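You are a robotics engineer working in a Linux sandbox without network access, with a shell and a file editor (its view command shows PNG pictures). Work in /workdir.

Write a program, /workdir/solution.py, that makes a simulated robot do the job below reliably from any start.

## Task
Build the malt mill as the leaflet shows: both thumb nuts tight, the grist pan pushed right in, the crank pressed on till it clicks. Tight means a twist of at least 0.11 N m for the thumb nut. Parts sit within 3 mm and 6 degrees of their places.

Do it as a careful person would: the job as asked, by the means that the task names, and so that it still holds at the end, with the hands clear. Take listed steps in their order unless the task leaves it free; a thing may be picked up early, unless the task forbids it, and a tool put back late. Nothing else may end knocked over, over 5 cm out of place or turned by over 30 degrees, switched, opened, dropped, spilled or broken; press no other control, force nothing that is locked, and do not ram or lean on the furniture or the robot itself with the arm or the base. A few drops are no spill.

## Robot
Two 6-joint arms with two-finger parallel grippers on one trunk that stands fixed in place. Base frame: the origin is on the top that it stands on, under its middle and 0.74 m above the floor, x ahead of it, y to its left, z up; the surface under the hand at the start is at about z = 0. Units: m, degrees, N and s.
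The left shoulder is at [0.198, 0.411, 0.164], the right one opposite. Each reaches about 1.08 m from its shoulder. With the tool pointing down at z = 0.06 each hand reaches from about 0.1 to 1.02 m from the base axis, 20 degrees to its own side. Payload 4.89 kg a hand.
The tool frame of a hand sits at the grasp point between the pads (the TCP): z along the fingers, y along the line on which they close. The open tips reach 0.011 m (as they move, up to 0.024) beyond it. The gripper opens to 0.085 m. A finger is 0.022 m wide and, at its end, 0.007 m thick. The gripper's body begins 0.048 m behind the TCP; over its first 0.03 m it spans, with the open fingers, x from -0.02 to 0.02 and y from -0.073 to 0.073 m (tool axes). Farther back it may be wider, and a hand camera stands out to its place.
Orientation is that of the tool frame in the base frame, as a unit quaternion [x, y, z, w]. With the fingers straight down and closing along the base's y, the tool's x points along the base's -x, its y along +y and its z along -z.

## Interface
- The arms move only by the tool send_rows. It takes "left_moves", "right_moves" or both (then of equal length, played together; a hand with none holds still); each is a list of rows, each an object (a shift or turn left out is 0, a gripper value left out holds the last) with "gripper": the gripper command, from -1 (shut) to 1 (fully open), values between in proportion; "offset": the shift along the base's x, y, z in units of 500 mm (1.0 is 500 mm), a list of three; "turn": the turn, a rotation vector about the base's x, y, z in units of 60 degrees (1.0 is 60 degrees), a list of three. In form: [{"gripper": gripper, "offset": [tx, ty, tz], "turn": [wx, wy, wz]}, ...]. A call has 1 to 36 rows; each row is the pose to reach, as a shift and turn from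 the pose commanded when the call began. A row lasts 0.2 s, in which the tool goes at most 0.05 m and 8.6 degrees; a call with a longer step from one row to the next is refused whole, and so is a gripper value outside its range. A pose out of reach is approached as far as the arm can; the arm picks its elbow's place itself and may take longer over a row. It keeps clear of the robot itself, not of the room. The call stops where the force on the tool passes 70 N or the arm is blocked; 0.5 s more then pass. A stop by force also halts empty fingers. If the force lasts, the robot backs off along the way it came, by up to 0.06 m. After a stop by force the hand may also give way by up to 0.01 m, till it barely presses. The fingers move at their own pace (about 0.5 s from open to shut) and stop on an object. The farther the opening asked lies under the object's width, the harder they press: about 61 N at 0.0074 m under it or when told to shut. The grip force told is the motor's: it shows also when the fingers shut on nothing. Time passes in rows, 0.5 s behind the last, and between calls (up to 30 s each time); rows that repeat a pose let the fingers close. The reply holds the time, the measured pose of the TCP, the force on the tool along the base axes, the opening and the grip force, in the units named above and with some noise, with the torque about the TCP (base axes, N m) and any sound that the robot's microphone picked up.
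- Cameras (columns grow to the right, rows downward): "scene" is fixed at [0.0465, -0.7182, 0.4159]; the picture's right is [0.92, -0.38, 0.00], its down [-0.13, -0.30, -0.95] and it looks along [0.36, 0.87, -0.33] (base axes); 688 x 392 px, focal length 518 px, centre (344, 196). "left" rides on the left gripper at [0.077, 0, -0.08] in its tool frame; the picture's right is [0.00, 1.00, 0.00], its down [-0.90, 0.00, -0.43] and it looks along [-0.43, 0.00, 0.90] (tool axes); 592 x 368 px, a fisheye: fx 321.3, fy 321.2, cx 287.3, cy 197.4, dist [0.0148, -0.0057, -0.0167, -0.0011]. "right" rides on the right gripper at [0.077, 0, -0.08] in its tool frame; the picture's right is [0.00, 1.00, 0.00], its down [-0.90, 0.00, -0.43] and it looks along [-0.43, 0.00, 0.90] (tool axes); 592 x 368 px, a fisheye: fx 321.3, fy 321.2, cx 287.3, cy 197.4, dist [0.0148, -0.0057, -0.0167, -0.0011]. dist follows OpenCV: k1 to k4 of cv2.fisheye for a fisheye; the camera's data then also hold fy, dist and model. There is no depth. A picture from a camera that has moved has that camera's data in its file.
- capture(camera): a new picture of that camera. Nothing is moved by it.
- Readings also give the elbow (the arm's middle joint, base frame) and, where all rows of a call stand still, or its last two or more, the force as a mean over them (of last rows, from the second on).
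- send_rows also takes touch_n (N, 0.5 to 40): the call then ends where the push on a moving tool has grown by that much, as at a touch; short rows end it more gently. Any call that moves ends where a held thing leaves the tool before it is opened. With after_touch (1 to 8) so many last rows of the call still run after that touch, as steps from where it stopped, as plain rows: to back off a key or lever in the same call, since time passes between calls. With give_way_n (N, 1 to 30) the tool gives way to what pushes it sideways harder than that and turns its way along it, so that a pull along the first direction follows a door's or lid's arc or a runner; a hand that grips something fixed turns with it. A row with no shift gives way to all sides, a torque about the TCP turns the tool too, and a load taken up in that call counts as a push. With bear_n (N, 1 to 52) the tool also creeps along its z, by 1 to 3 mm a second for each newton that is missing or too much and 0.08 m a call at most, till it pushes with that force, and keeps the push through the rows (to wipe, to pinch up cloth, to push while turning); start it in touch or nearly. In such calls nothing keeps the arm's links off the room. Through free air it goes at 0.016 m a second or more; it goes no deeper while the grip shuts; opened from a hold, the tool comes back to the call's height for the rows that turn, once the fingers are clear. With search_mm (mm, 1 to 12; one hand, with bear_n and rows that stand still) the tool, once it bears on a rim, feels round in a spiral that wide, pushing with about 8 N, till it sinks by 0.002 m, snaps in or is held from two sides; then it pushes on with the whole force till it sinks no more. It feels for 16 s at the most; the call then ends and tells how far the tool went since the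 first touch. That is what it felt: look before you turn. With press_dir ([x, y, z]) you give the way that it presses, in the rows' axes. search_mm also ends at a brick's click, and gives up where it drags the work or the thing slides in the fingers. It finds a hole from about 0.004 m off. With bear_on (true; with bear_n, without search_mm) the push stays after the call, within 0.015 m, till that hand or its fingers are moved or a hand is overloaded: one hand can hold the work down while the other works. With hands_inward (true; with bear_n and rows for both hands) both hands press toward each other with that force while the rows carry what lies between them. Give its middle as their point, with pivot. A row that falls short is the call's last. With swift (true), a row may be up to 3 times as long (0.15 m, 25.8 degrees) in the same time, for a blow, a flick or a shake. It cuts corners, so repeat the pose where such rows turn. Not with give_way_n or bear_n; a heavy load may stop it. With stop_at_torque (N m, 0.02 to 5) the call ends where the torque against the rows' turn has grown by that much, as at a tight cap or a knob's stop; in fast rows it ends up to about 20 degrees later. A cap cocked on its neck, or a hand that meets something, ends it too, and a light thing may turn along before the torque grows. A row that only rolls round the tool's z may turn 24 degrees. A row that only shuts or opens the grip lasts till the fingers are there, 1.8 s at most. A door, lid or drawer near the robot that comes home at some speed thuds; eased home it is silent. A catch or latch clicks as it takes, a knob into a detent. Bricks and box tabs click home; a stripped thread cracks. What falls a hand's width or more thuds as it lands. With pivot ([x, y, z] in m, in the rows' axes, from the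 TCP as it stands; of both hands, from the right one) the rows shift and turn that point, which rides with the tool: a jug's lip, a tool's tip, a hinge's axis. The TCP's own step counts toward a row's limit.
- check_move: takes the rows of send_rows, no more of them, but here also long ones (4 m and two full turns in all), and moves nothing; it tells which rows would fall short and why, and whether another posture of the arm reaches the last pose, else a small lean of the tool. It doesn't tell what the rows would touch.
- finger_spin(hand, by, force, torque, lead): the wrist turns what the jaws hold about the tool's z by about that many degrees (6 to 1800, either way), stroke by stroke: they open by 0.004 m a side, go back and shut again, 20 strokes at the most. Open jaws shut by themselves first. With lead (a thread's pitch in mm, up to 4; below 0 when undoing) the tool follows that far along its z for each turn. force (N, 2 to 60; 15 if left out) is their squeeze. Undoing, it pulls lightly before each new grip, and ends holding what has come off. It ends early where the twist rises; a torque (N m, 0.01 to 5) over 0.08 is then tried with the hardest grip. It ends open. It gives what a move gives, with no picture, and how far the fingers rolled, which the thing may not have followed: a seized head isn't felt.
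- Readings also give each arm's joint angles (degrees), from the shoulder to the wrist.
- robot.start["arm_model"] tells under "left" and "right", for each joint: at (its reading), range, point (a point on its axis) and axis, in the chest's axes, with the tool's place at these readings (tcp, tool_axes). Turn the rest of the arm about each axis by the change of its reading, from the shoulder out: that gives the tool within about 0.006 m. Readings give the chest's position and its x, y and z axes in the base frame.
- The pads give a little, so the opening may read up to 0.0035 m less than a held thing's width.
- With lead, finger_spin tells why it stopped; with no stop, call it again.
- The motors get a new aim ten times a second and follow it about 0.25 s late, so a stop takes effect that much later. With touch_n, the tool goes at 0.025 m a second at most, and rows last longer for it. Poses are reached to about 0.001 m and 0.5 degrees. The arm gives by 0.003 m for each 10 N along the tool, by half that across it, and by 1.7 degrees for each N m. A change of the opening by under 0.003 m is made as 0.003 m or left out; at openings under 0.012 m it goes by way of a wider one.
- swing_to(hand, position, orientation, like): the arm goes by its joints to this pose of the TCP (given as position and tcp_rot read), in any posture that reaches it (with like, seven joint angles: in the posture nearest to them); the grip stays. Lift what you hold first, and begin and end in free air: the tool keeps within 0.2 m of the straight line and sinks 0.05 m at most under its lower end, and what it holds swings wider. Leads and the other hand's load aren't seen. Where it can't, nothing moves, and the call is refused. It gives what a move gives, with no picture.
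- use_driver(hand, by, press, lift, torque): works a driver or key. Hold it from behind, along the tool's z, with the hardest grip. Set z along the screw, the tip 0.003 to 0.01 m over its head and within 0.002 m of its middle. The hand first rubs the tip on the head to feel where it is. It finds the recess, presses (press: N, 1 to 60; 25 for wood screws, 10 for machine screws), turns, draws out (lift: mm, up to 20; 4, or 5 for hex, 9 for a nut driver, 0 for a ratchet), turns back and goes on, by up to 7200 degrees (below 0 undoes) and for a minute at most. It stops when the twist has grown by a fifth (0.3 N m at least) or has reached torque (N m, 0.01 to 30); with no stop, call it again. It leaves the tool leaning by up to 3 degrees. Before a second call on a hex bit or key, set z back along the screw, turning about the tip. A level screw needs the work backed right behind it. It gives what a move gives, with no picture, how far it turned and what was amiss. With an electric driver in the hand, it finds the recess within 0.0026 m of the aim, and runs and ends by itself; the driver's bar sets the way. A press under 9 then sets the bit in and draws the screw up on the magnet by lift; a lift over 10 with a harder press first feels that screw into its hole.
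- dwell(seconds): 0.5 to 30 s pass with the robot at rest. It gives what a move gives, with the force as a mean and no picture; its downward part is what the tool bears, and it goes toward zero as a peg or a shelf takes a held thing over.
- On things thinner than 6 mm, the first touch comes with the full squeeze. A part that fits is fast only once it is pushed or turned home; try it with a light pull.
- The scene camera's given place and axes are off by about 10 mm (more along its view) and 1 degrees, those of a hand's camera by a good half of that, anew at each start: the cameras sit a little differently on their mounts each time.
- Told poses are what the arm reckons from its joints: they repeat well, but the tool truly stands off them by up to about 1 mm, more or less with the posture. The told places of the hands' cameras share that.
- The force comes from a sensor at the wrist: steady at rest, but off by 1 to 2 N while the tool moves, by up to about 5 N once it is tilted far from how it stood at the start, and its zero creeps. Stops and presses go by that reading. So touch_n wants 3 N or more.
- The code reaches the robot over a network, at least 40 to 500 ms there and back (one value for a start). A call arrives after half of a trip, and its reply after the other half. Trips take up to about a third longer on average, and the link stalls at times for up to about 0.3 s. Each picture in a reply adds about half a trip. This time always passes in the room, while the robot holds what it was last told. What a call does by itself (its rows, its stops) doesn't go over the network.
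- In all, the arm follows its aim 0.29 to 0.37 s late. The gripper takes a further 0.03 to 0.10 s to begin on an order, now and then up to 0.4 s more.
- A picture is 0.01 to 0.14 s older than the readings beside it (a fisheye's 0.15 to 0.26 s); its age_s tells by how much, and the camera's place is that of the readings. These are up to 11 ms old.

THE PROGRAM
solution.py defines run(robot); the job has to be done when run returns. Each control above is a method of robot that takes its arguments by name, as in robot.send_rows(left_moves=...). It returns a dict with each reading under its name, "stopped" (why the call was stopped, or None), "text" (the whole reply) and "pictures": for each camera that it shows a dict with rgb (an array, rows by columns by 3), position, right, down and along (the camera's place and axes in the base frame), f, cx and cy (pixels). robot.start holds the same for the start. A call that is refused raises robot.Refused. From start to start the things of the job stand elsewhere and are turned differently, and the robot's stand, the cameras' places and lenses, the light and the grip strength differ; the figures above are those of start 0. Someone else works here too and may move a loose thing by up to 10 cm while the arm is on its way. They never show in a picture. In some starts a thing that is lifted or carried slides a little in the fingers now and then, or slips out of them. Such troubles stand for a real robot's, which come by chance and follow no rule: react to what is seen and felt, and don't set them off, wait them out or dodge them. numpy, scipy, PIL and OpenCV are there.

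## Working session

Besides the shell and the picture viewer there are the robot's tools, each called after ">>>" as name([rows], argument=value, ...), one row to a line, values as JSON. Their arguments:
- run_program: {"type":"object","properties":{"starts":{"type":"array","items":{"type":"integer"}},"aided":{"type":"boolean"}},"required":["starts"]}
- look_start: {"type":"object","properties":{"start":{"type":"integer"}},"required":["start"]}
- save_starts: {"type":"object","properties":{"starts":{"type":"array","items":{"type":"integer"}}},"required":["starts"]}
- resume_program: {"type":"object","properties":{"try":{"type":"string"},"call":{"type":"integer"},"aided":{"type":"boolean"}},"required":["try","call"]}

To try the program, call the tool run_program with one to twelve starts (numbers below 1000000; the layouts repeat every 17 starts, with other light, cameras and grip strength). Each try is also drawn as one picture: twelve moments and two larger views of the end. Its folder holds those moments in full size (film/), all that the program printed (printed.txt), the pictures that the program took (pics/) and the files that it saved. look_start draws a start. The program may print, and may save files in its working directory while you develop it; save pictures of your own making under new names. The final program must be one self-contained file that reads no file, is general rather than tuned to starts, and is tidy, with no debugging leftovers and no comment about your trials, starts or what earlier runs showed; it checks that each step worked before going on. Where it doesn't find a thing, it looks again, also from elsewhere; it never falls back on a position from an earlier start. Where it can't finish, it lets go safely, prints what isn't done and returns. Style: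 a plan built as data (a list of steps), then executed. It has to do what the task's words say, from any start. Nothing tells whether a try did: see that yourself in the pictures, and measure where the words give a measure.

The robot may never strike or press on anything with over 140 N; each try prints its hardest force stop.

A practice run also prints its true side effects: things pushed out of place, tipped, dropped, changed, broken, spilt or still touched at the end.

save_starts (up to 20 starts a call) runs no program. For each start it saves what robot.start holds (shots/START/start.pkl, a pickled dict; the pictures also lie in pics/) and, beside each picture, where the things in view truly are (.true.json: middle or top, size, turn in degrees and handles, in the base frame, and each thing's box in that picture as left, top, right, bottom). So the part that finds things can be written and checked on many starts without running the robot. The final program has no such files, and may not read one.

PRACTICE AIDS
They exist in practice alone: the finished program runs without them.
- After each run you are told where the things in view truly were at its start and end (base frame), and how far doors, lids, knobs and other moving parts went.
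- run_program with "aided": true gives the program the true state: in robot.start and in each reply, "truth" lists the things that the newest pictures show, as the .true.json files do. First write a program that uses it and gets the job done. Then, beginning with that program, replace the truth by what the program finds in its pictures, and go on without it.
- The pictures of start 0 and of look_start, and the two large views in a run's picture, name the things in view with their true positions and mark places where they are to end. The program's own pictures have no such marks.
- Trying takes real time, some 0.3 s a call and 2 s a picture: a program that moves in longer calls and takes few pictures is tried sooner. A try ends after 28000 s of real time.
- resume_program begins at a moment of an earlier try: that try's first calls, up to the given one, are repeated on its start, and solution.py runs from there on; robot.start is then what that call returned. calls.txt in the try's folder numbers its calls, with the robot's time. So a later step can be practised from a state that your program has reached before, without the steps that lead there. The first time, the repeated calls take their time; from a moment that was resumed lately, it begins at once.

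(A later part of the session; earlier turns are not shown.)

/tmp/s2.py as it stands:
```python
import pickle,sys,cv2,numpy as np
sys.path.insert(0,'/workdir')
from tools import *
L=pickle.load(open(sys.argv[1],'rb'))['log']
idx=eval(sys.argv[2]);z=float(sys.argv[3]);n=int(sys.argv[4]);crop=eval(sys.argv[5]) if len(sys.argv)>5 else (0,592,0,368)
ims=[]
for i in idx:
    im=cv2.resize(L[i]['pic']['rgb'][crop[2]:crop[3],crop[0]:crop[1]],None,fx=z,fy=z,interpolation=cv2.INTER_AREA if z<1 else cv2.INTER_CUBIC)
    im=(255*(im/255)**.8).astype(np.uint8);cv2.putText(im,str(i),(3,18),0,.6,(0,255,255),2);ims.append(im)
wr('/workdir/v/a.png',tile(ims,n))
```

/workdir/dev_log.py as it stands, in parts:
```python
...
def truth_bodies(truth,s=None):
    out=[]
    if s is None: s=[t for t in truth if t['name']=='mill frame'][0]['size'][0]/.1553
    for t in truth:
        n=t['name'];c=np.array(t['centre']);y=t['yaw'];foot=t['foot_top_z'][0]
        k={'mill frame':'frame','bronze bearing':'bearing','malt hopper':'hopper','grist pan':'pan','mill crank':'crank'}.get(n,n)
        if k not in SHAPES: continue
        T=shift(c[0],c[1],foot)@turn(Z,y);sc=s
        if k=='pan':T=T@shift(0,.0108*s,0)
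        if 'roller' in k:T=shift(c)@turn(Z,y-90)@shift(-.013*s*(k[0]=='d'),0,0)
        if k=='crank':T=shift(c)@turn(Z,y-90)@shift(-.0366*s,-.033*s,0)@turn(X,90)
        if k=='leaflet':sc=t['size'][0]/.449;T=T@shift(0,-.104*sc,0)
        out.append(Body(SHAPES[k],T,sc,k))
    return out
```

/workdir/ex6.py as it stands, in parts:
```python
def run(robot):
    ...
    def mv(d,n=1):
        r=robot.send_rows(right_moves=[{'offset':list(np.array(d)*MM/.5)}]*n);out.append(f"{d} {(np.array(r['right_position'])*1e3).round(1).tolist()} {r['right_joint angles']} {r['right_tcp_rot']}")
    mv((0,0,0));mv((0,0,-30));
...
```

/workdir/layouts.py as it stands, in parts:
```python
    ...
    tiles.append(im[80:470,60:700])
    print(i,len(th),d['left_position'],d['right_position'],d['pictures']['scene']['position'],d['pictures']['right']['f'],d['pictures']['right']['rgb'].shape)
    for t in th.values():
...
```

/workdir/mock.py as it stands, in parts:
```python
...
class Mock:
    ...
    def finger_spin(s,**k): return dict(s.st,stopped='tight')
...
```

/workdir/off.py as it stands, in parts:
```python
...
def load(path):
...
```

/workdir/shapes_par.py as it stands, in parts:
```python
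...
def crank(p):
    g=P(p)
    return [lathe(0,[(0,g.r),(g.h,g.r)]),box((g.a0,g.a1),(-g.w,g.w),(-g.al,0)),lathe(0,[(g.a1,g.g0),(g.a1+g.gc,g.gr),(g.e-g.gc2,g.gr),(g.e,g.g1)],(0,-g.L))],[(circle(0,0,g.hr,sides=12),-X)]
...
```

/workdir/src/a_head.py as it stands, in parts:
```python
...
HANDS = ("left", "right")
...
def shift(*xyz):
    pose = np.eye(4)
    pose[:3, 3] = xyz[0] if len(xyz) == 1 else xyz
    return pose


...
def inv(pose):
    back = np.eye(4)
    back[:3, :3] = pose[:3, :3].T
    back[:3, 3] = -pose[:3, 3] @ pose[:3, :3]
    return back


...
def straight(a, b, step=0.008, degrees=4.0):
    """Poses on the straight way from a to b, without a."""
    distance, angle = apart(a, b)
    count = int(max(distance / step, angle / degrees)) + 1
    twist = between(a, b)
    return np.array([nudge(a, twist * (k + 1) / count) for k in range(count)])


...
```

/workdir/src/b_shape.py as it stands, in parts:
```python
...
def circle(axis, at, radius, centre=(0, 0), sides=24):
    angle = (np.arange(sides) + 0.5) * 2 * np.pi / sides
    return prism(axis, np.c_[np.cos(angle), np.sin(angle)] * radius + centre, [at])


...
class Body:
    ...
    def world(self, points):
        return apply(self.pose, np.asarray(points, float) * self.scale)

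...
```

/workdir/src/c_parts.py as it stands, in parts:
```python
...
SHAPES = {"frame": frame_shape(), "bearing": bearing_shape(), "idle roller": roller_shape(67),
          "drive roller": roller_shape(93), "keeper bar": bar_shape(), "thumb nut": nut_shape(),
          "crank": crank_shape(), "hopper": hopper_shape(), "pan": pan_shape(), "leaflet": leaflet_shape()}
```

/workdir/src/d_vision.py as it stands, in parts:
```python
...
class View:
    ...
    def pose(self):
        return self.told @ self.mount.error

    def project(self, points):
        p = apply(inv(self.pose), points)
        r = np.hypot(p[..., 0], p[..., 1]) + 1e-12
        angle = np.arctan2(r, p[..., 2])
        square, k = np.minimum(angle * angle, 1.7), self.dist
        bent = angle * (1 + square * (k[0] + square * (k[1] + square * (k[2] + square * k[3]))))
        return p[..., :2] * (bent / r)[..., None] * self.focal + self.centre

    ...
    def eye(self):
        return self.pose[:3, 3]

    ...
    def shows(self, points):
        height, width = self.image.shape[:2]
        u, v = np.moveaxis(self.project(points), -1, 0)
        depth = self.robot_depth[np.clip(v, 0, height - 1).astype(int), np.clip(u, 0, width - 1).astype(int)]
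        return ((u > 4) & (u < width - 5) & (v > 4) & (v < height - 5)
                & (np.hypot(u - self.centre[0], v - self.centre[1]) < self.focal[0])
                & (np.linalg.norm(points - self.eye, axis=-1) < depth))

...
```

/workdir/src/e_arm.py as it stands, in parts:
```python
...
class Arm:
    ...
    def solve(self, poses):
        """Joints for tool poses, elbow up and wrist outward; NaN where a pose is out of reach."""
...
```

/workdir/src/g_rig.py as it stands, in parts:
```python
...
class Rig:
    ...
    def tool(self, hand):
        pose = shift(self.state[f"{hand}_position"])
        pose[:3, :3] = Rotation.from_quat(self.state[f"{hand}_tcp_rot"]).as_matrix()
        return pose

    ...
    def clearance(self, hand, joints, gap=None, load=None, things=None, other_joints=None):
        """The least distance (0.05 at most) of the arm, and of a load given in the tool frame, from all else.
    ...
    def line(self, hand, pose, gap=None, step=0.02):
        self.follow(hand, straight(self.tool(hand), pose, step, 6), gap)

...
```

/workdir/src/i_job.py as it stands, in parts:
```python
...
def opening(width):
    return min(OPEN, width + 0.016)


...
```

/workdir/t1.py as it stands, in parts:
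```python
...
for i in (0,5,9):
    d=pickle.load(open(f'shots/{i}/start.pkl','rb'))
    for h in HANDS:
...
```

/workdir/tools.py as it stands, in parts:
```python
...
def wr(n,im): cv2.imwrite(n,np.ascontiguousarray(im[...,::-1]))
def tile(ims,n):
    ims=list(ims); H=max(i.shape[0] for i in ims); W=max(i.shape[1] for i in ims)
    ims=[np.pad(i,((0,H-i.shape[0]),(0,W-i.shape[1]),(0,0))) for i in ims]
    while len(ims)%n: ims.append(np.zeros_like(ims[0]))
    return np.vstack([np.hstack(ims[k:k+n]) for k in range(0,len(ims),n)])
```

```bash
cd /workdir
tail -8 runs/010_start15/trace.txt | cut -c1-300; python3 - <<'E'
import pickle
for s in (4,22,9,27,32,7):
    L=pickle.load(open(f'/workdir/runs/006_start{s}/log.pkl','rb'))['log']
    print(s,[(i,e['cam'][0]) for i,e in enumerate(L) if e['tag']=='survey'])
E
cat ex4.py | head -40
```

```text
100 capture right [38] crank
   # in hand free [0.46, -0.25, 0.37, -2.11, 0.71, 0.35] 0.454 0.234
   # frame [-0.74, -0.54, 0.23, 0.0, 0.0, -0.1] 0.432
101 t720.2  {'right_moves': 1} [372.5, -62.2, 105.9] F[0.1, 0.2, -0.9] gap20.0 g0.1
102 capture right [39] crank
103 t726.0 dwell {'seconds': 5} [330.7, 131.0, 93.7] F[0.2, -0.5, -0.4] gap0.0 g46.5 [372.5, -62.3, 105.9] F[0.0, 0.1, -0.9] gap20.0 g0.0
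104 capture right [40] crank
105 t727.8  {'right_moves': 5} [391.2, -49.0, 160.7] F[0.3, 0.1, -1.2] gap20.0 g0.1
4 [(0, 'l'), (1, 'l'), (2, 'l'), (3, 'l'), (4, 'l'), (5, 'l'), (6, 'l'), (17, 'r'), (18, 'r'), (19, 'r'), (20, 'r'), (21, 'r'), (22, 'r'), (23, 'r')]
22 [(0, 'l'), (1, 'l'), (2, 'l'), (3, 'l'), (4, 'l'), (5, 'l'), (6, 'l'), (17, 'r'), (18, 'r'), (19, 'r'), (20, 'r'), (21, 'r'), (22, 'r'), (23, 'r')]
9 [(0, 'l'), (1, 'l'), (2, 'l'), (3, 'l'), (4, 'l'), (5, 'l'), (6, 'l'), (15, 'r'), (16, 'r'), (17, 'r'), (18, 'r'), (19, 'r'), (20, 'r'), (21, 'r')]
27 [(0, 'l'), (1, 'l'), (2, 'l'), (3, 'l'), (4, 'l'), (5, 'l'), (6, 'l'), (17, 'r'), (18, 'r'), (19, 'r'), (20, 'r'), (21, 'r'), (22, 'r'), (23, 'r')]
32 [(0, 'l'), (1, 'l'), (2, 'l'), (3, 'l'), (4, 'l'), (5, 'l'), (6, 'l'), (17, 'r'), (18, 'r'), (19, 'r'), (20, 'r'), (21, 'r'), (22, 'r'), (23, 'r')]
7 [(0, 'l'), (1, 'l'), (2, 'l'), (3, 'l'), (4, 'l'), (5, 'l'), (6, 'l'), (13, 'r'), (14, 'r'), (15, 'r'), (16, 'r'), (17, 'r'), (18, 'r'), (19, 'r')]
def aim(target,dist,yaw,pitch=0,roll=0):
    T=turn(Z,yaw)@DOWN@turn(Y,pitch)@turn(X,roll)
    C=T@CAMERA; d=apply(C,[0,-.1,1])-C[:3,3]
    return shift(np.asarray(target)-unit(d)*dist-C[:3,3])@T
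def run(robot):
    rig=Rig(robot);_wrap(rig)
    B=truth_bodies(robot.start['truth']);rig.things=B;F=[b for b in B if b.kind=='frame'][0];rig.table=F.pose[2,3]
    t0=time.time()
    for h in HANDS: rig.travel(h,np.array(PARKING[0],float))
    def go(h,T,tag):
        q=rig.arms[h].solve(T)[0]
        if rig.clearance(h,q)[0]<.02: return False
        try: rig.travel(h,q)
        except Setback as e: print(h,tag,e,rig.state['text'][-400:]);return False
        TAG[0]=tag;rig.capture(h);return True
    for h in HANDS:
        s=rig.arms[h].side
        for x,y in((.5,-.4),(.5,-.15),(.3,-.15),(.15,-.1),(.15,.15),(.25,.35),(.45,.1)):
            for yaw in (0,30,-30,60,-60,90,-90):
                if go(h,aim((x,y*s,0),.4,yaw*s,18),'survey'):break
        c=F.world([0,0,.06]);q1=heading(c-rig.arms[h].base)
        for yaw,p,r in((-150,0,0),(-90,20,0),(-45,-20,0),(0,0,0),(0,10,25),(45,-20,0),(90,20,0),(90,0,-25),(140,0,0)):
            go(h,aim(c,.21,q1-15*s+yaw,p,r),'frame')
        for x,y in itertools.product((.3,.35,.4,.25,.45,.2),(-.1,0,.1,-.2,.2)):
            T=shift(x,y,rig.table+.04)@DOWN;q=rig.arms[h].solve(T)[0]
            if rig.clearance(h,q,gap=0.)[0]>.014 and min(b.clearance(T[None,:3,3],np.array([0.]))[0] for b in B)>.045:
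                rig.travel(h,q,0.);TAG[0]='shut';rig.capture(h);f0=rig.force(h)
                r=rig.send(h,straight(T,shift(0,0,-.022)@T,.001),touch_n=4)
                print(h,'touch',r['stopped'],rig.tool(h)[2,3],rig.force(h)-f0,'table',rig.table)
                LOG[-1]['touch']=(rig.tool(h)[2,3],rig.force(h)-f0)
                rig.line(h,shift(0,0,.1)@T);rig.grip(h,OPEN);break
        rig.travel(h,np.array(PARKING[0],float))
    print('real',time.time()-t0)
    _save(robot)
```

```bash
cd /workdir && python3 - <<'E'
exec(open('/workdir/off.py').read())
D,rig,V=load('/workdir/runs/010_start15/log.pkl')
st=D['log'][-1]['state'];print({k:v for k,v in st.items() if 'joint' in k})
T=rig.tool('right');P=straight(T,T@shift(0,0,-.06),.01);q=rig.arms['right'].solve(P);print(q.round(1),P[-1][:3,3]);print(rig.clearance('right',q).round(4))
E
python3 /tmp/s2.py runs/006_start22/log.pkl "[0,1,2,3,4,5,6,17,18,19,20,21]" 0.8 4; cp runs/010_start15/film.png v/b.png
```

```text
{'left_joint angles': [27.4, -3.5, 0.0, 133.4, 129.6, 90.4, -60.2], 'right_joint angles': [28.2, 13.2, 0.0, 109.8, 104.3, 82.0, 23.1], "right joints allow a turn about the tool's z of": [150.0, -190.0], "left joints allow a turn about the tool's z of": [110.0, -230.0]}
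[[ 28.1  12.8 108.7 102.9  82.1  22.9]
 [ 27.9  12.5 107.7 101.6  82.1  22.8]
 [ 27.8  12.3 106.7 100.3  82.2  22.7]
 [ 27.7  12.  105.7  99.   82.2  22.6]
 [ 27.6  11.8 104.6  97.7  82.2  22.4]
 [ 27.4  11.6 103.5  96.5  82.3  22.3]
 [ 27.3  11.5 102.4  95.2  82.3  22.2]] [ 0.39313162 -0.06066242  0.16221745]
[0.05 0.05 0.05 0.05 0.05 0.05 0.05]
```

View /workdir/v/a.png

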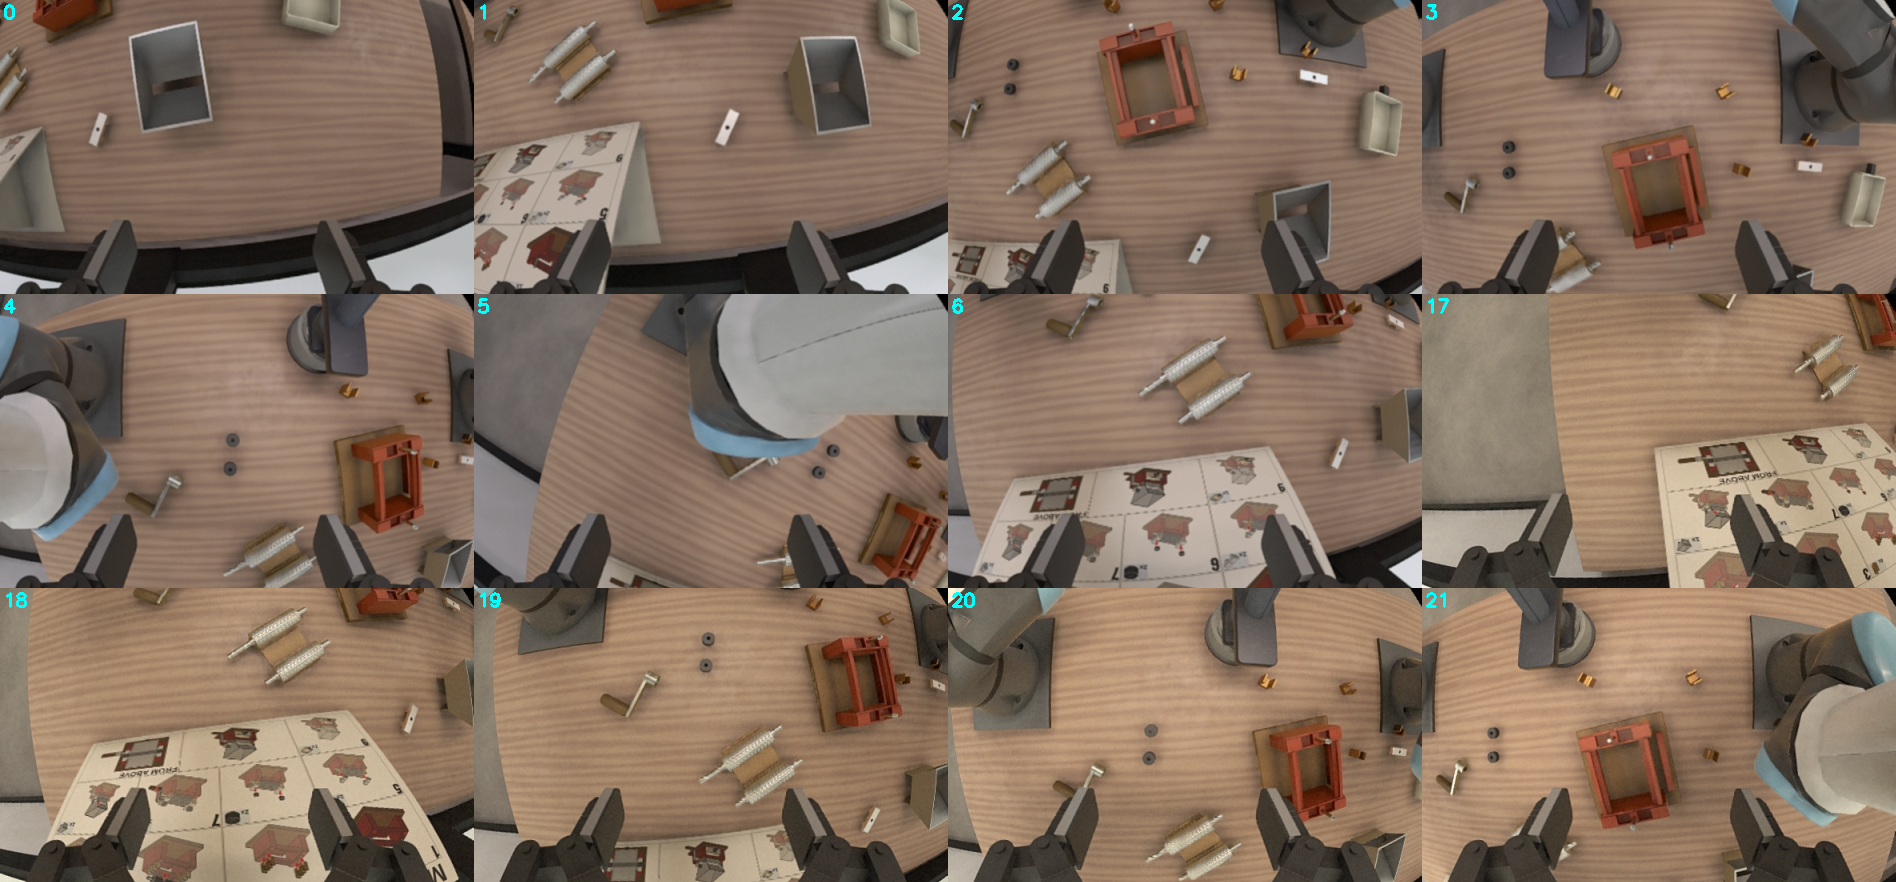

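View /workdir/v/b.png

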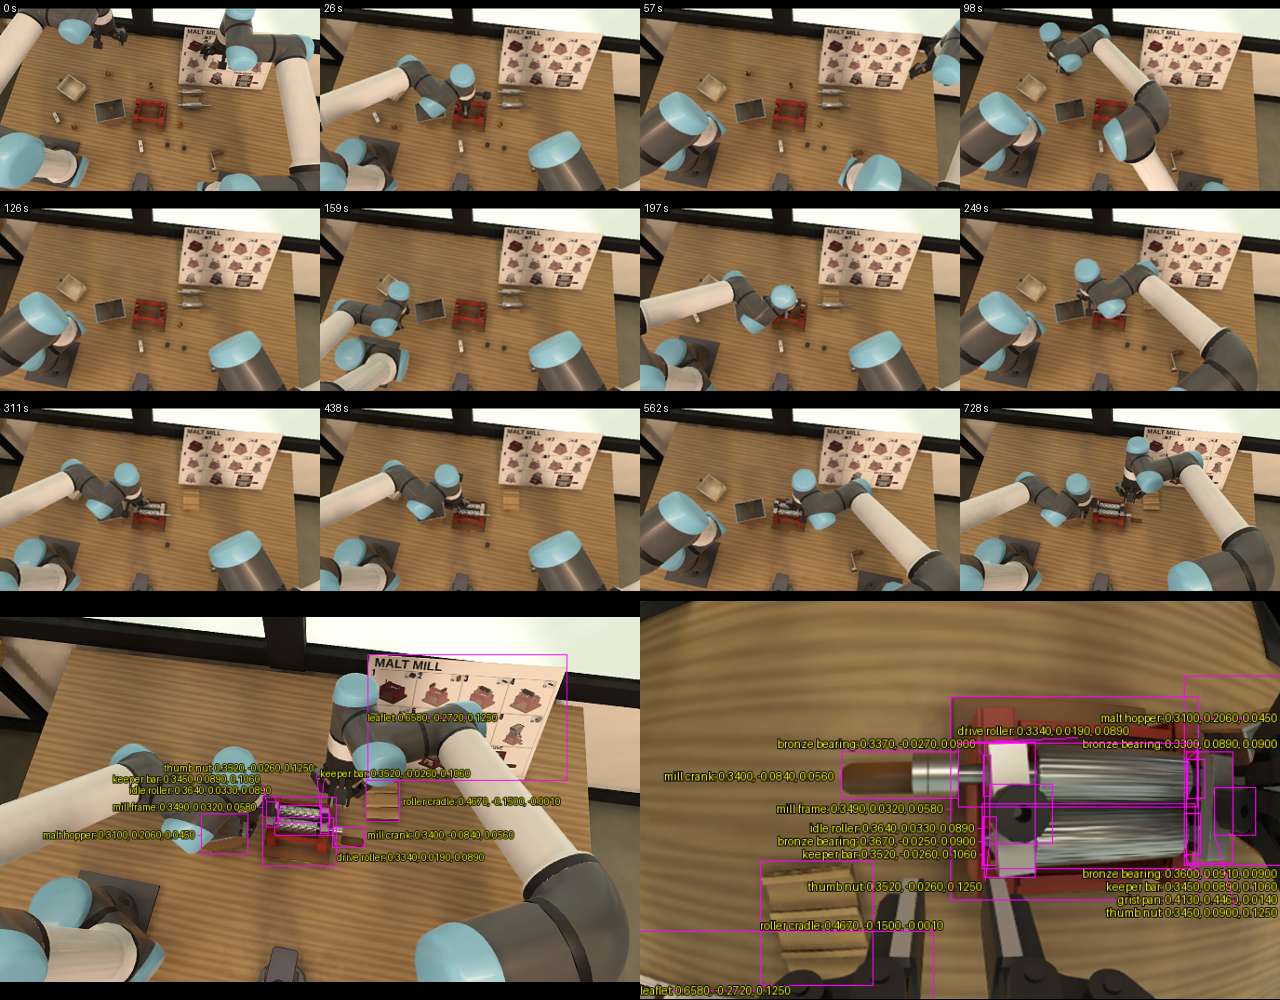

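```bash
cd /workdir && grep "^9[4-9] \|^10[0-5] " runs/010_start15/trace.txt | cut -c1-300; grep -B1 -A4 "search_mm" runs/009_start4/trace.txt | grep -v "#\|capture" | cut -c1-330 | head -20
```

```text
94 t714.0  {'right_moves': 4, 'bear_n': 42, 'press_dir': [-0.046, 0.999, -0.0]} [373.0, -60.1, 107.0] F[3.3, -40.3, 4.6] gap6.0 g59.8
95 capture right [36] crank
96 t715.6  {'right_moves': 4, 'bear_n': 50, 'press_dir': [-0.046, 0.999, -0.0]} [373.2, -59.6, 107.6] F[4.3, -48.2, 7.1] gap6.0 g60.2
97 capture right [37] crank
98 t716.8  {'right_moves': 1} [372.5, -61.3, 105.9] F[6.5, -38.8, 4.5] gap6.0 g59.6
99 t718.0  {'left_moves': 2} [330.7, 131.1, 93.8] F[0.3, -0.7, -0.5] gap0.0 g45.9
100 capture right [38] crank
101 t720.2  {'right_moves': 1} [372.5, -62.2, 105.9] F[0.1, 0.2, -0.9] gap20.0 g0.1
102 capture right [39] crank
103 t726.0 dwell {'seconds': 5} [330.7, 131.0, 93.7] F[0.2, -0.5, -0.4] gap0.0 g46.5 [372.5, -62.3, 105.9] F[0.0, 0.1, -0.9] gap20.0 g0.0
104 capture right [40] crank
105 t727.8  {'right_moves': 5} [391.2, -49.0, 160.7] F[0.3, 0.1, -1.2] gap20.0 g0.1
39 t102.1  {'left_moves': 3, 'bear_n': 10, 'search_mm': 3, 'press_dir': [0, 0, -1]} [368.9, 62.6, 109.2] F[0.1, -0.3, 1.4] gap15.5 g74.9 {'the left tool went since the first touch': [0.0001, 0.0011, -0.0079], 'stopped in row 3 (left hand)': 'it sank and bears again, or is held from two sides; the commanded pose is now the measur
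40 t103.5  {'left_moves': 1} [368.9, 62.6, 109.1] F[0.2, -0.5, 0.5] gap20.8 g0.0
41 t105.6  {'left_moves': 6} [369.7, 62.6, 158.8] F[0.1, -0.1, 0.0] gap20.8 g0.1
--
57 t156.9  {'right_moves': 3, 'bear_n': 10, 'search_mm': 3, 'press_dir': [0, 0, -1]} [372.2, -56.6, 109.3] F[-5.8, -10.8, 8.1] gap15.5 g74.5 {'the right tool went since the first touch': [-0.0007, -0.0019, 0.0001]}
58 t158.7  {'right_moves': 1} [372.3, -56.7, 109.2] F[-0.5, -0.3, 0.6] gap20.8 g0.1
59 t160.8  {'right_moves': 6} [373.2, -53.7, 157.3] F[-0.3, -0.3, -0.1] gap20.8 g0.1
```

```bash
cd /workdir
python3 - <<'E'
exec(open('/workdir/off.py').read())
import json
im=np.full((3*330,6*300,3),255,np.uint8)
col={'frame':(200,0,0),'bearing':(200,140,0),'keeper bar':(120,120,120),'thumb nut':(0,0,0),'crank':(120,70,0),'hopper':(0,120,200),'pan':(0,160,0),'leaflet':(200,0,200)}
for i in range(17):
    L=json.load(open(f'layouts/{i}.json'));B=truth_bodies(L);ox,oy=(i%6)*300,(i//6)*330
    def px(p): p=np.atleast_2d(p);return np.c_[ox+150-p[:,1]*200,oy+270-p[:,0]*200].round().astype(np.int32)
    for b in B:
        cv2.polylines(im,[cv2.convexHull(px(b.world(b.shape.corners)))],True,col.get(b.kind,(0,0,255)),1)
        if b.kind=='frame':
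            cv2.line(im,tuple(px(b.world([0,0,0]))[0]),tuple(px(b.world([0,-.185,0]))[0]),(0,160,0),1);cv2.line(im,tuple(px(b.world([0,-.015,0]))[0]),tuple(px(b.world([.15,-.015,0]))[0]),(120,70,0),2)
    for c,r in(((.06,.42),.1),((.06,-.42),.1),((0,0),.06)):cv2.circle(im,tuple(px(c)[0]),int(r*200),(90,90,90),1)
    cv2.putText(im,str(i),(ox+5,oy+50),0,.7,(0,0,0),2)
    l=[t for t in L if t['name']=='leaflet'][0];f=[t for t in L if t['name']=='mill frame'][0]
    P=np.array([b.middle for b in B if b.kind!='leaflet'])
    st=pickle.load(open(f'shots/{i}/start.pkl','rb'))
    print(i,len(L),'leaf',l['centre'],l['yaw'],l['size'][0],'frame',f['centre'][:2],f['yaw'],'x',P[:,0].min().round(2),P[:,0].max().round(2),'y',P[:,1].min().round(2),P[:,1].max().round(2),'L',np.round(st['left_position'],2),'R',np.round(st['right_position'],2))
wr('v/a.png',im)
E
```

```text
0 16 leaf [0.652, -0.106, 0.125] -93.0 0.395 frame [0.294, 0.238] -12.0 x 0.13 0.55 y -0.17 0.6 L [0.23 0.92 0.33] R [0.38 0.05 0.35]
1 16 leaf [0.59, -0.428, 0.14] -90.0 0.453 frame [0.351, -0.082] -124.0 x 0.04 0.49 y -0.45 0.31 L [0.54 0.16 0.27] R [ 0.63 -0.47  0.3 ]
2 16 leaf [0.632, -0.24, 0.143] -90.0 0.454 frame [0.49, 0.113] 178.0 x 0.1 0.53 y -0.2 0.53 L [0.63 0.34 0.29] R [ 0.46 -0.11  0.37]
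3 16 leaf [0.62, -0.323, 0.126] -92.0 0.409 frame [0.175, -0.01] -81.0 x 0.09 0.45 y -0.31 0.45 L [0.51 0.23 0.35] R [ 0.58 -0.2   0.36]
4 16 leaf [0.656, -0.267, 0.132] -91.0 0.449 frame [0.356, 0.003] -88.0 x 0.08 0.53 y -0.33 0.44 L [0.53 0.2  0.29] R [ 0.53 -0.2   0.33]
5 16 leaf [0.607, -0.157, 0.135] -83.0 0.453 frame [0.223, 0.113] 13.0 x 0.08 0.48 y -0.27 0.54 L [0.52 0.43 0.35] R [0.47 0.03 0.31]
6 16 leaf [0.666, -0.301, 0.123] -88.0 0.414 frame [0.274, -0.03] -77.0 x 0.09 0.59 y -0.3 0.32 L [0.58 0.19 0.34] R [ 0.59 -0.38  0.34]
7 16 leaf [0.558, -0.365, 0.132] -84.0 0.44 frame [0.093, -0.141] 91.0 x 0.04 0.5 y -0.53 0.25 L [ 0.39 -0.02  0.36] R [ 0.46 -0.53  0.29]
8 16 leaf [0.643, -0.487, 0.137] -92.0 0.445 frame [0.372, -0.132] -166.0 x 0.06 0.55 y -0.54 0.26 L [0.47 0.03 0.3 ] R [ 0.54 -0.55  0.3 ]
9 16 leaf [0.528, -0.414, 0.138] -84.0 0.442 frame [0.263, -0.158] -86.0 x 0.07 0.41 y -0.5 0.28 L [ 0.47 -0.09  0.27] R [ 0.31 -0.78  0.33]
10 16 leaf [0.594, -0.187, 0.136] -87.0 0.447 frame [0.205, 0.108] -25.0 x 0.04 0.48 y -0.27 0.44 L [0.55 0.5  0.36] R [ 0.55 -0.09  0.34]
11 16 leaf [0.609, -0.034, 0.124] -83.0 0.414 frame [0.345, 0.149] -99.0 x 0.12 0.57 y -0.16 0.58 L [0.31 0.78 0.34] R [0.56 0.01 0.32]
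12 16 leaf [0.614, -0.327, 0.134] -94.0 0.438 frame [0.414, -0.029] 94.0 x 0.1 0.55 y -0.37 0.39 L [0.58 0.22 0.34] R [ 0.63 -0.34  0.3 ]
13 15 leaf [0.506, -0.392, 0.127] -89.0 0.434 frame [0.292, 0.01] -50.0 x 0.18 0.53 y -0.42 0.42 L [0.59 0.26 0.3 ] R [ 0.53 -0.28  0.35]
14 16 leaf [0.549, -0.144, 0.125] -81.0 0.397 frame [0.353, 0.153] 97.0 x 0.01 0.36 y -0.1 0.57 L [0.49 0.55 0.33] R [0.47 0.   0.29]
15 16 leaf [0.658, -0.272, 0.125] -83.0 0.417 frame [0.35, 0.031] -86.0 x 0.2 0.52 y -0.31 0.46 L [0.52 0.22 0.32] R [ 0.52 -0.2   0.32]
16 16 leaf [0.688, -0.442, 0.138] -87.0 0.438 frame [0.339, -0.181] -175.0 x 0.13 0.52 y -0.47 0.25 L [ 0.56 -0.    0.31] R [ 0.35 -0.55  0.31]
```

View /workdir/v/a.png

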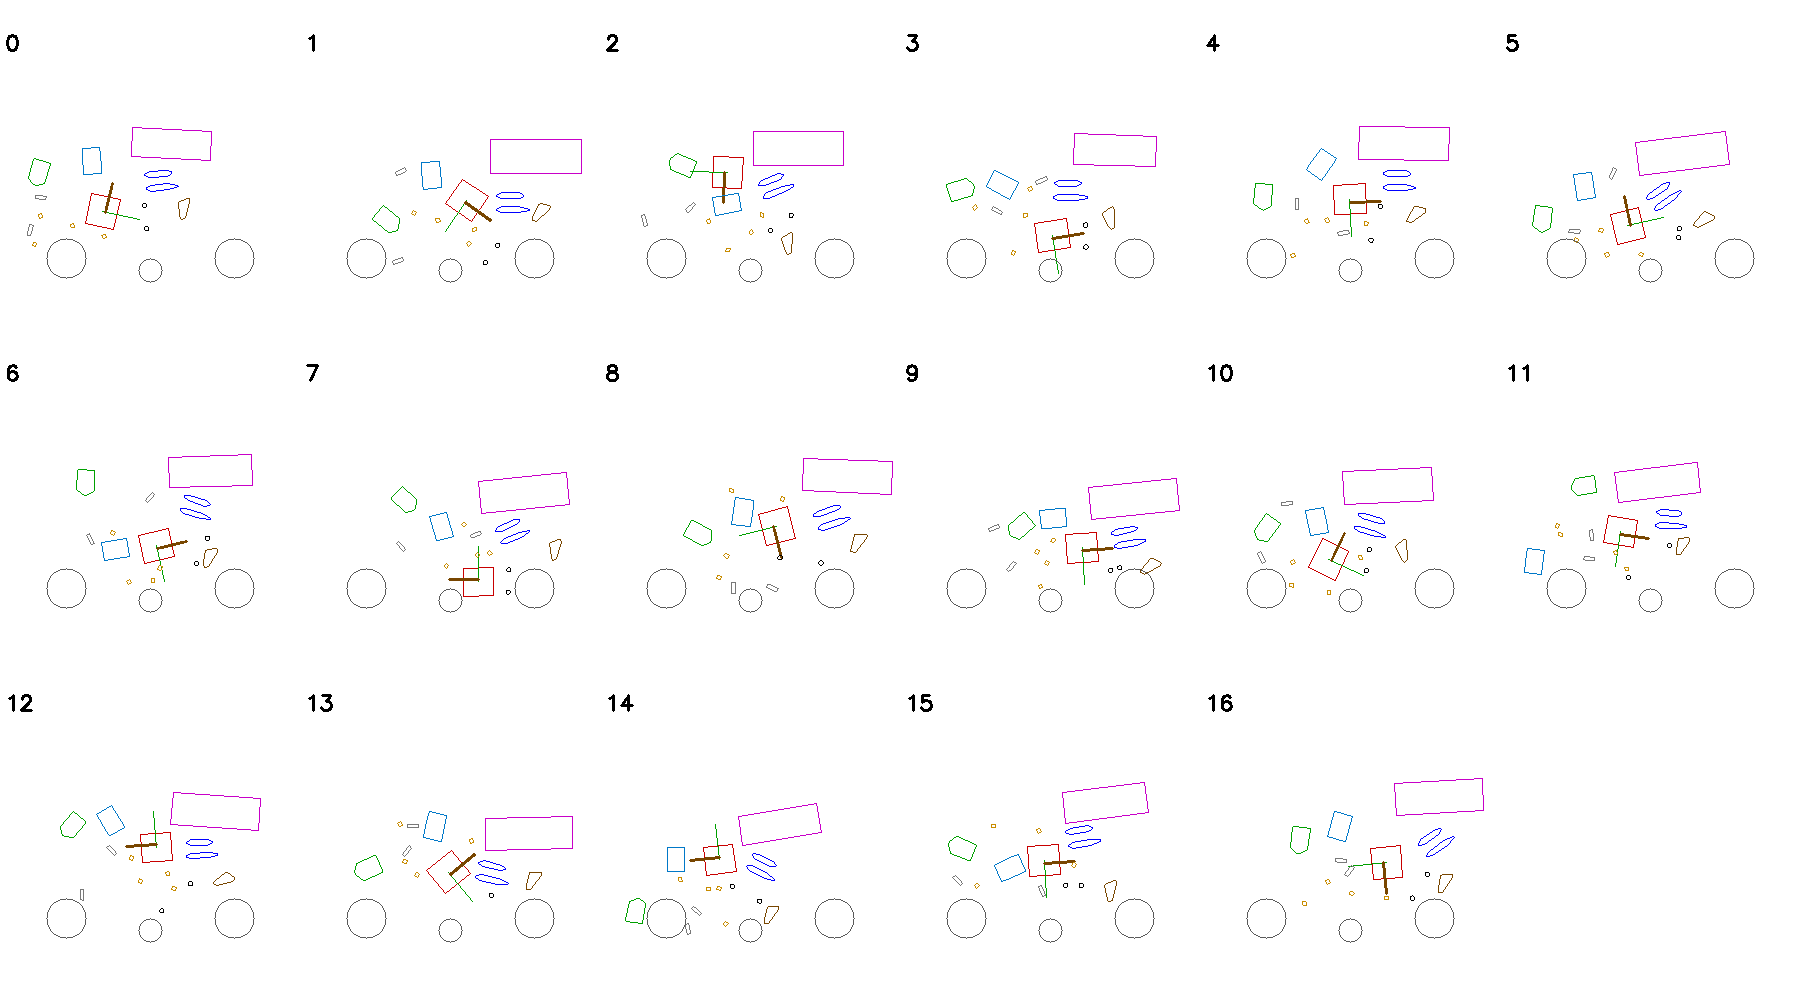

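```bash
cd /workdir
cat > /tmp/h1.py <<'E'
exec(open('/workdir/off.py').read())
def sights(view):
    h,w=view.image.shape[:2]
    p=(np.dstack(np.meshgrid(np.arange(w),np.arange(h)))-view.centre)/view.focal
    a=np.linalg.norm(p,axis=2)+1e-9
    return np.dstack([p*(np.sin(a)/a)[...,None],np.cos(a)])@view.pose[:3,:3].T
def odd(view):
    s=sights(view);hit=view.eye+s*(view.eye[2]/np.maximum(-s[...,2],1e-3))[...,None]
    col=np.log(view.image+12);f=np.dstack([col.mean(2),col[...,0]-col[...,1],col[...,1]-col[...,2]])
    h,w=f.shape[:2];u,v=np.meshgrid(np.linspace(-1,1,w),np.linspace(-1,1,h));A=np.dstack([u*0+1,u,v,u*u,u*v,v*v])
    ok=(abs(hit[...,0]-.3)<.3)&(abs(hit[...,1])<.6)&np.isinf(view.robot_depth)
    ok[::2]=False;ok[:,::3]=False;ok[:,1::3]=False
    F,B=f[ok],A[ok]
    scale=np.array([.15,.025,.035])
    S=F[::len(F)//600+1]/scale;D=cdist(S,S);mode=S[(D<1.5).sum(1).argmax()]*scale
    res=F-mode
    for k in range(5):
        wt=1/(1+((res/scale)**2).sum(1)/2)**3
        c=np.linalg.solve(B.T@(B*wt[:,None])+np.diag([0,1,1,1,1,1])*20,B.T@(F*wt[:,None]));res=F-B@c
    good=((res/scale)**2).sum(1)<6
    cov=np.cov(res[good].T)+np.diag([.06,.008,.01])**2
    r=f-A@c;d=np.einsum('ijk,kl,ijl->ij',r,np.linalg.inv(cov),r)
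    return (d**2/(d**2+22**2)).astype(np.float32)
if __name__=='__main__':
  M=pickle.load(open('/workdir/mounts006.pkl','rb'));ims=[];raw=[]
  for s in (4,22,9,27,32,7):
    D,rig,V=load(f'/workdir/runs/006_start{s}/log.pkl');V=[v for v in V if v.tag=='survey']
    for h in HANDS: rig.mounts[h].error=M[s,h]
    F=[b for b in truth_bodies(D['start']['truth']) if b.kind=='frame'][0];z=F.pose[2,3]
    t=time.time()
    for v in V: v.odd=odd(v)
    x,y=np.meshgrid(np.arange(.85,-.1,-.003),np.arange(.75,-.75,-.003),indexing='ij');P=np.dstack([x,y,x*0+z+.01])
    num=0;den=1e-6
    for v in V:
        w=v.shows(P)*((v.eye[2]/np.linalg.norm(P-v.eye,axis=2))**2);px=v.project(P).astype(np.float32)
        num=num+w*cv2.remap(v.odd,px[...,0],px[...,1],cv2.INTER_LINEAR);den=den+w
    ims.append(np.dstack([num/den*255]*2+[np.where(den<.3,128,num/den*255)]).astype(np.uint8));print(time.time()-t)
    raw.append(np.dstack([cv2.resize(V[2].odd*255,(500,310))]*3).astype(np.uint8))
  wr('/workdir/v/a.png',tile(ims+raw,3))
E
python3 /tmp/h1.py
```

```text
1.1101067066192627
1.1763153076171875
1.1001832485198975
1.0927987098693848
1.0604965686798096
1.0451633930206299
```

View /workdir/v/a.png

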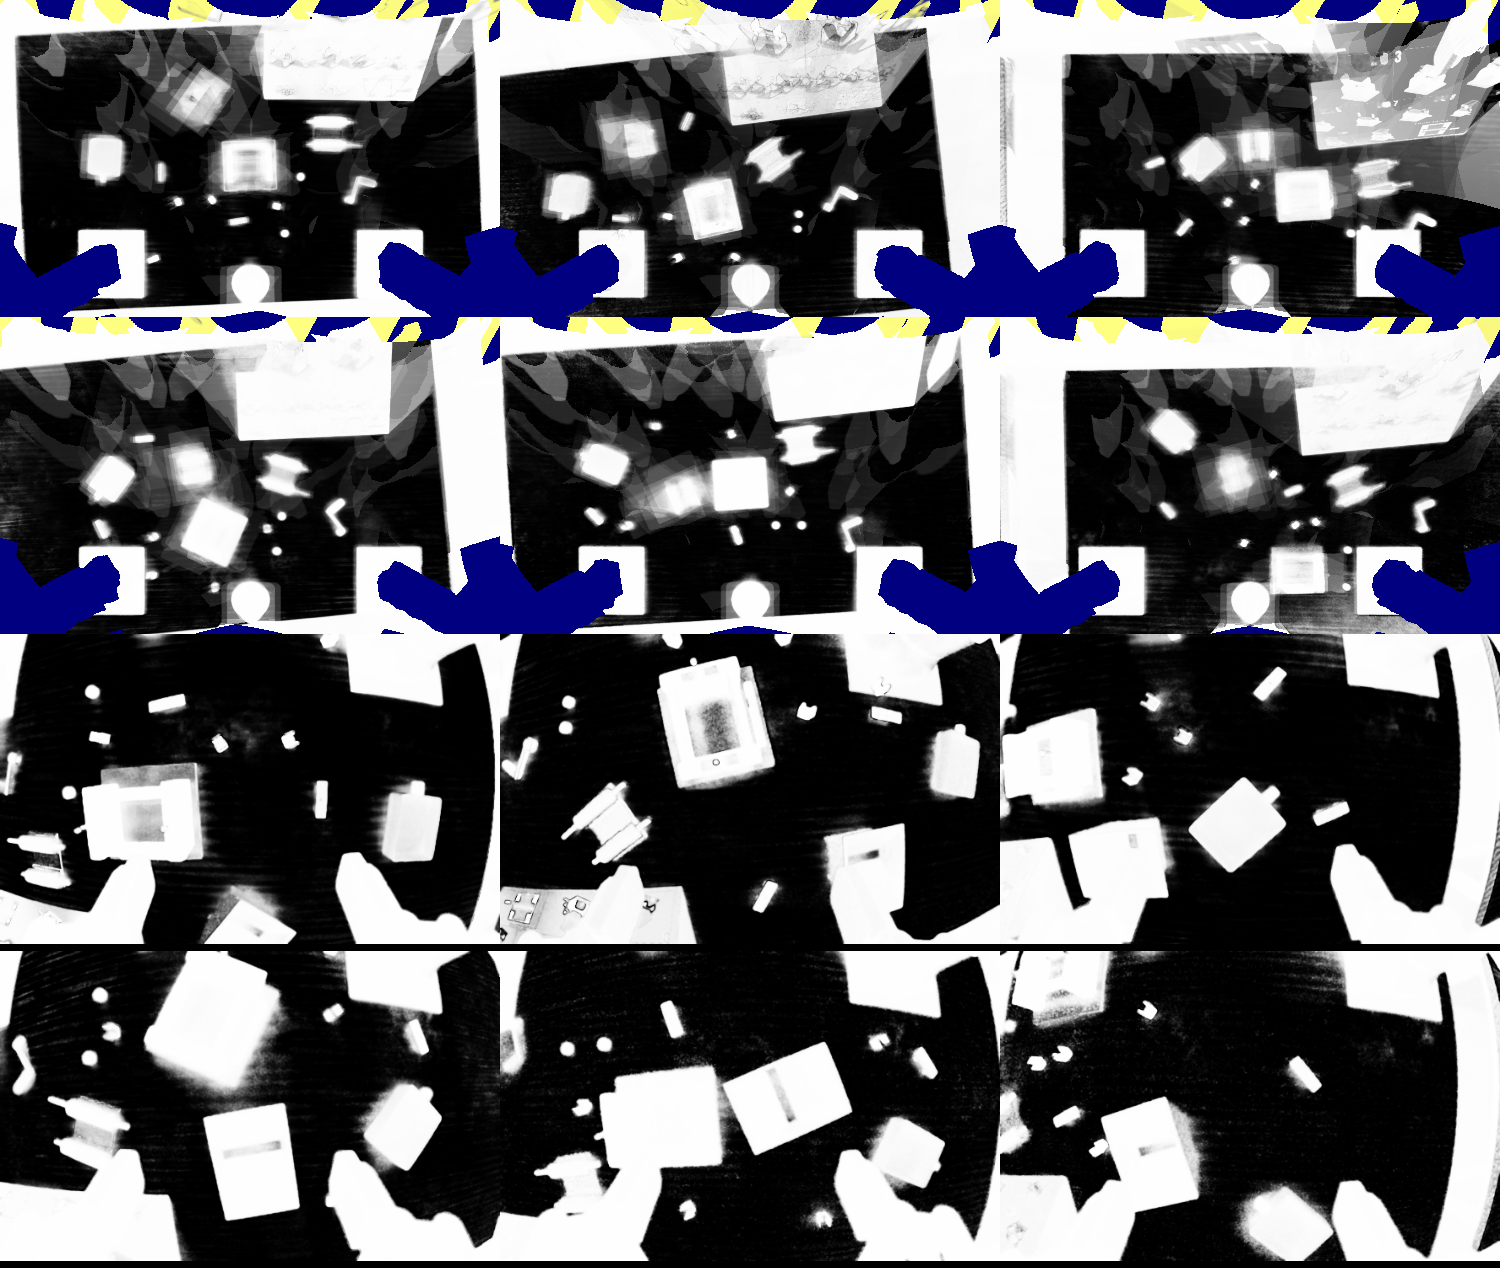

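```bash
cd /workdir && for r in runs/007_* runs/008_* runs/009_*; do [ -f $r/trace.txt ] && grep -B7 "left the tool" $r/trace.txt | grep -v "#\|capture" | cut -c1-150 | sed "s|^|${r#runs/} |"; done; python3 - <<'E'
import json,glob,pickle
for i in (5,9,14,1,7):
    L=json.load(open(f'/workdir/layouts/{i}.json'))
    print(i,[(t['name'][-7:],t['centre'],t['foot_top_z'][0],t['tilt']) for t in L if 'frame' in t['name'] or (t['centre'][0]<.2 and abs(t['centre'][1])>.25)])
z=[]
for i in range(37):
    for c in('scene','left','right'):
        t=[t for t in json.load(open(f'/workdir/shots/{i}/pics/000_{c}.true.json'))['things'] if t['name']=='mill frame']
        if t: z.append(t[0]['foot_top_z'][0]);break
print(z)
E
```

```text
007_start22 55 t124.2  {'right_moves': 2} [84.3, 53.3, 28.1] F[-0.7, -1.8, 0.0] gap31.1 g0.0
007_start22 56 t125.2  {'right_moves': 2} [85.0, 53.1, 29.3] F[0.1, -2.0, 0.1] gap31.4 g0.0
007_start22 57 t126.3  {'right_moves': 2} [84.4, 52.2, 28.2] F[0.5, -1.7, 0.0] gap31.4 g0.0
007_start22 58 t127.6  {'right_moves': 1} [84.5, 52.3, 28.3] F[0.5, -1.9, 0.7] gap15.5 g81.7
007_start22 60 t129.4  {'right_moves': 5} [84.7, 52.4, 68.3] F[-0.2, -2.0, -0.6] gap15.5 g81.7
007_start22 61 t135.0  {'right_moves': 28} [332.1, 164.2, 258.3] F[-0.5, -2.7, 1.2] gap0.0 g58.2 {'heard': 'thud', 'stopped in row 23 (right hand)': 'the held thi
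009_start21 45 t107.1  {'right_moves': 3} [232.7, -78.5, 57.0] F[0.1, 0.3, 0.7] gap31.7 g0.0
009_start21 46 t108.9  {'right_moves': 5} [232.5, -78.5, 28.1] F[0.3, 0.6, 0.5] gap31.7 g0.0
009_start21 47 t110.0  {'right_moves': 1} [232.5, -78.5, 28.2] F[0.2, 1.0, 0.5] gap16.0 g70.2
009_start21 49 t112.0  {'right_moves': 5} [232.2, -79.0, 68.2] F[0.1, 0.2, -1.3] gap16.0 g69.2
009_start21 50 t113.7  {'right_moves': 18} [238.3, -77.4, 195.0] F[0.0, 0.3, -0.1] gap0.0 g56.0 {'stopped in row 5 (right hand)': 'the held thing left the tool; t
009_start4 64 t169.9  {'right_moves': 3} [251.4, 115.4, 58.9] F[-0.3, -0.1, 0.9] gap31.6 g0.1
009_start4 65 t171.9  {'right_moves': 5} [251.4, 115.7, 29.4] F[-0.7, 0.0, 0.7] gap31.6 g0.1
009_start4 66 t173.2  {'right_moves': 1} [251.4, 115.7, 29.6] F[-0.3, -0.1, 1.3] gap15.5 g74.8
009_start4 68 t175.6  {'right_moves': 5} [251.1, 115.5, 69.1] F[-0.4, -0.5, 0.0] gap0.0 g59.9 {'stopped in row 5 (right hand)': 'the held thing left the tool; th
5 [('l frame', [0.223, 0.113, 0.055], -0.008, 0), ('bearing', [0.151, 0.371, 0.008], -0.008, 0), ('per bar', [0.197, 0.38, 0.002], -0.008, 0)]
9 [('l frame', [0.263, -0.158, 0.063], -0.001, 0), ('umb nut', [0.163, -0.346, 0.007], -0.001, 0), ('umb nut', [0.151, -0.301, 0.007], -0.001, 0), ('l crank', [0.165, -0.503, 0.009], -0.001, 90)]
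14 [('l frame', [0.353, 0.153, 0.061], 0.0, 0), ('per bar', [0.007, 0.313, 0.01], 0.0, 0), ('per bar', [0.098, 0.269, 0.01], 0.0, 0), ('ist pan', [0.1, 0.571, 0.019], 0.0, 0)]
1 [('l frame', [0.351, -0.082, 0.062], -0.003, 0), ('per bar', [0.047, 0.263, 0.007], -0.003, 0)]
7 [('l frame', [0.093, -0.141, 0.055], -0.007, 0), ('umb nut', [0.153, -0.291, 0.001], -0.007, 0), ('umb nut', [0.042, -0.288, 0.001], -0.007, 0)]
[0.0, -0.003, 0.0, -0.003, -0.01, -0.008, -0.008, -0.007, -0.004, -0.001, -0.005, -0.007, -0.004, -0.01, 0.0, -0.007, 0.0, 0.0, -0.003, 0.0, -0.003, -0.01, -0.008, -0.008, -0.007, -0.004, -0.001, -0.005, -0.007, -0.004, -0.01, 0.0, -0.007, 0.0, 0.0, -0.003, 0.0]
```

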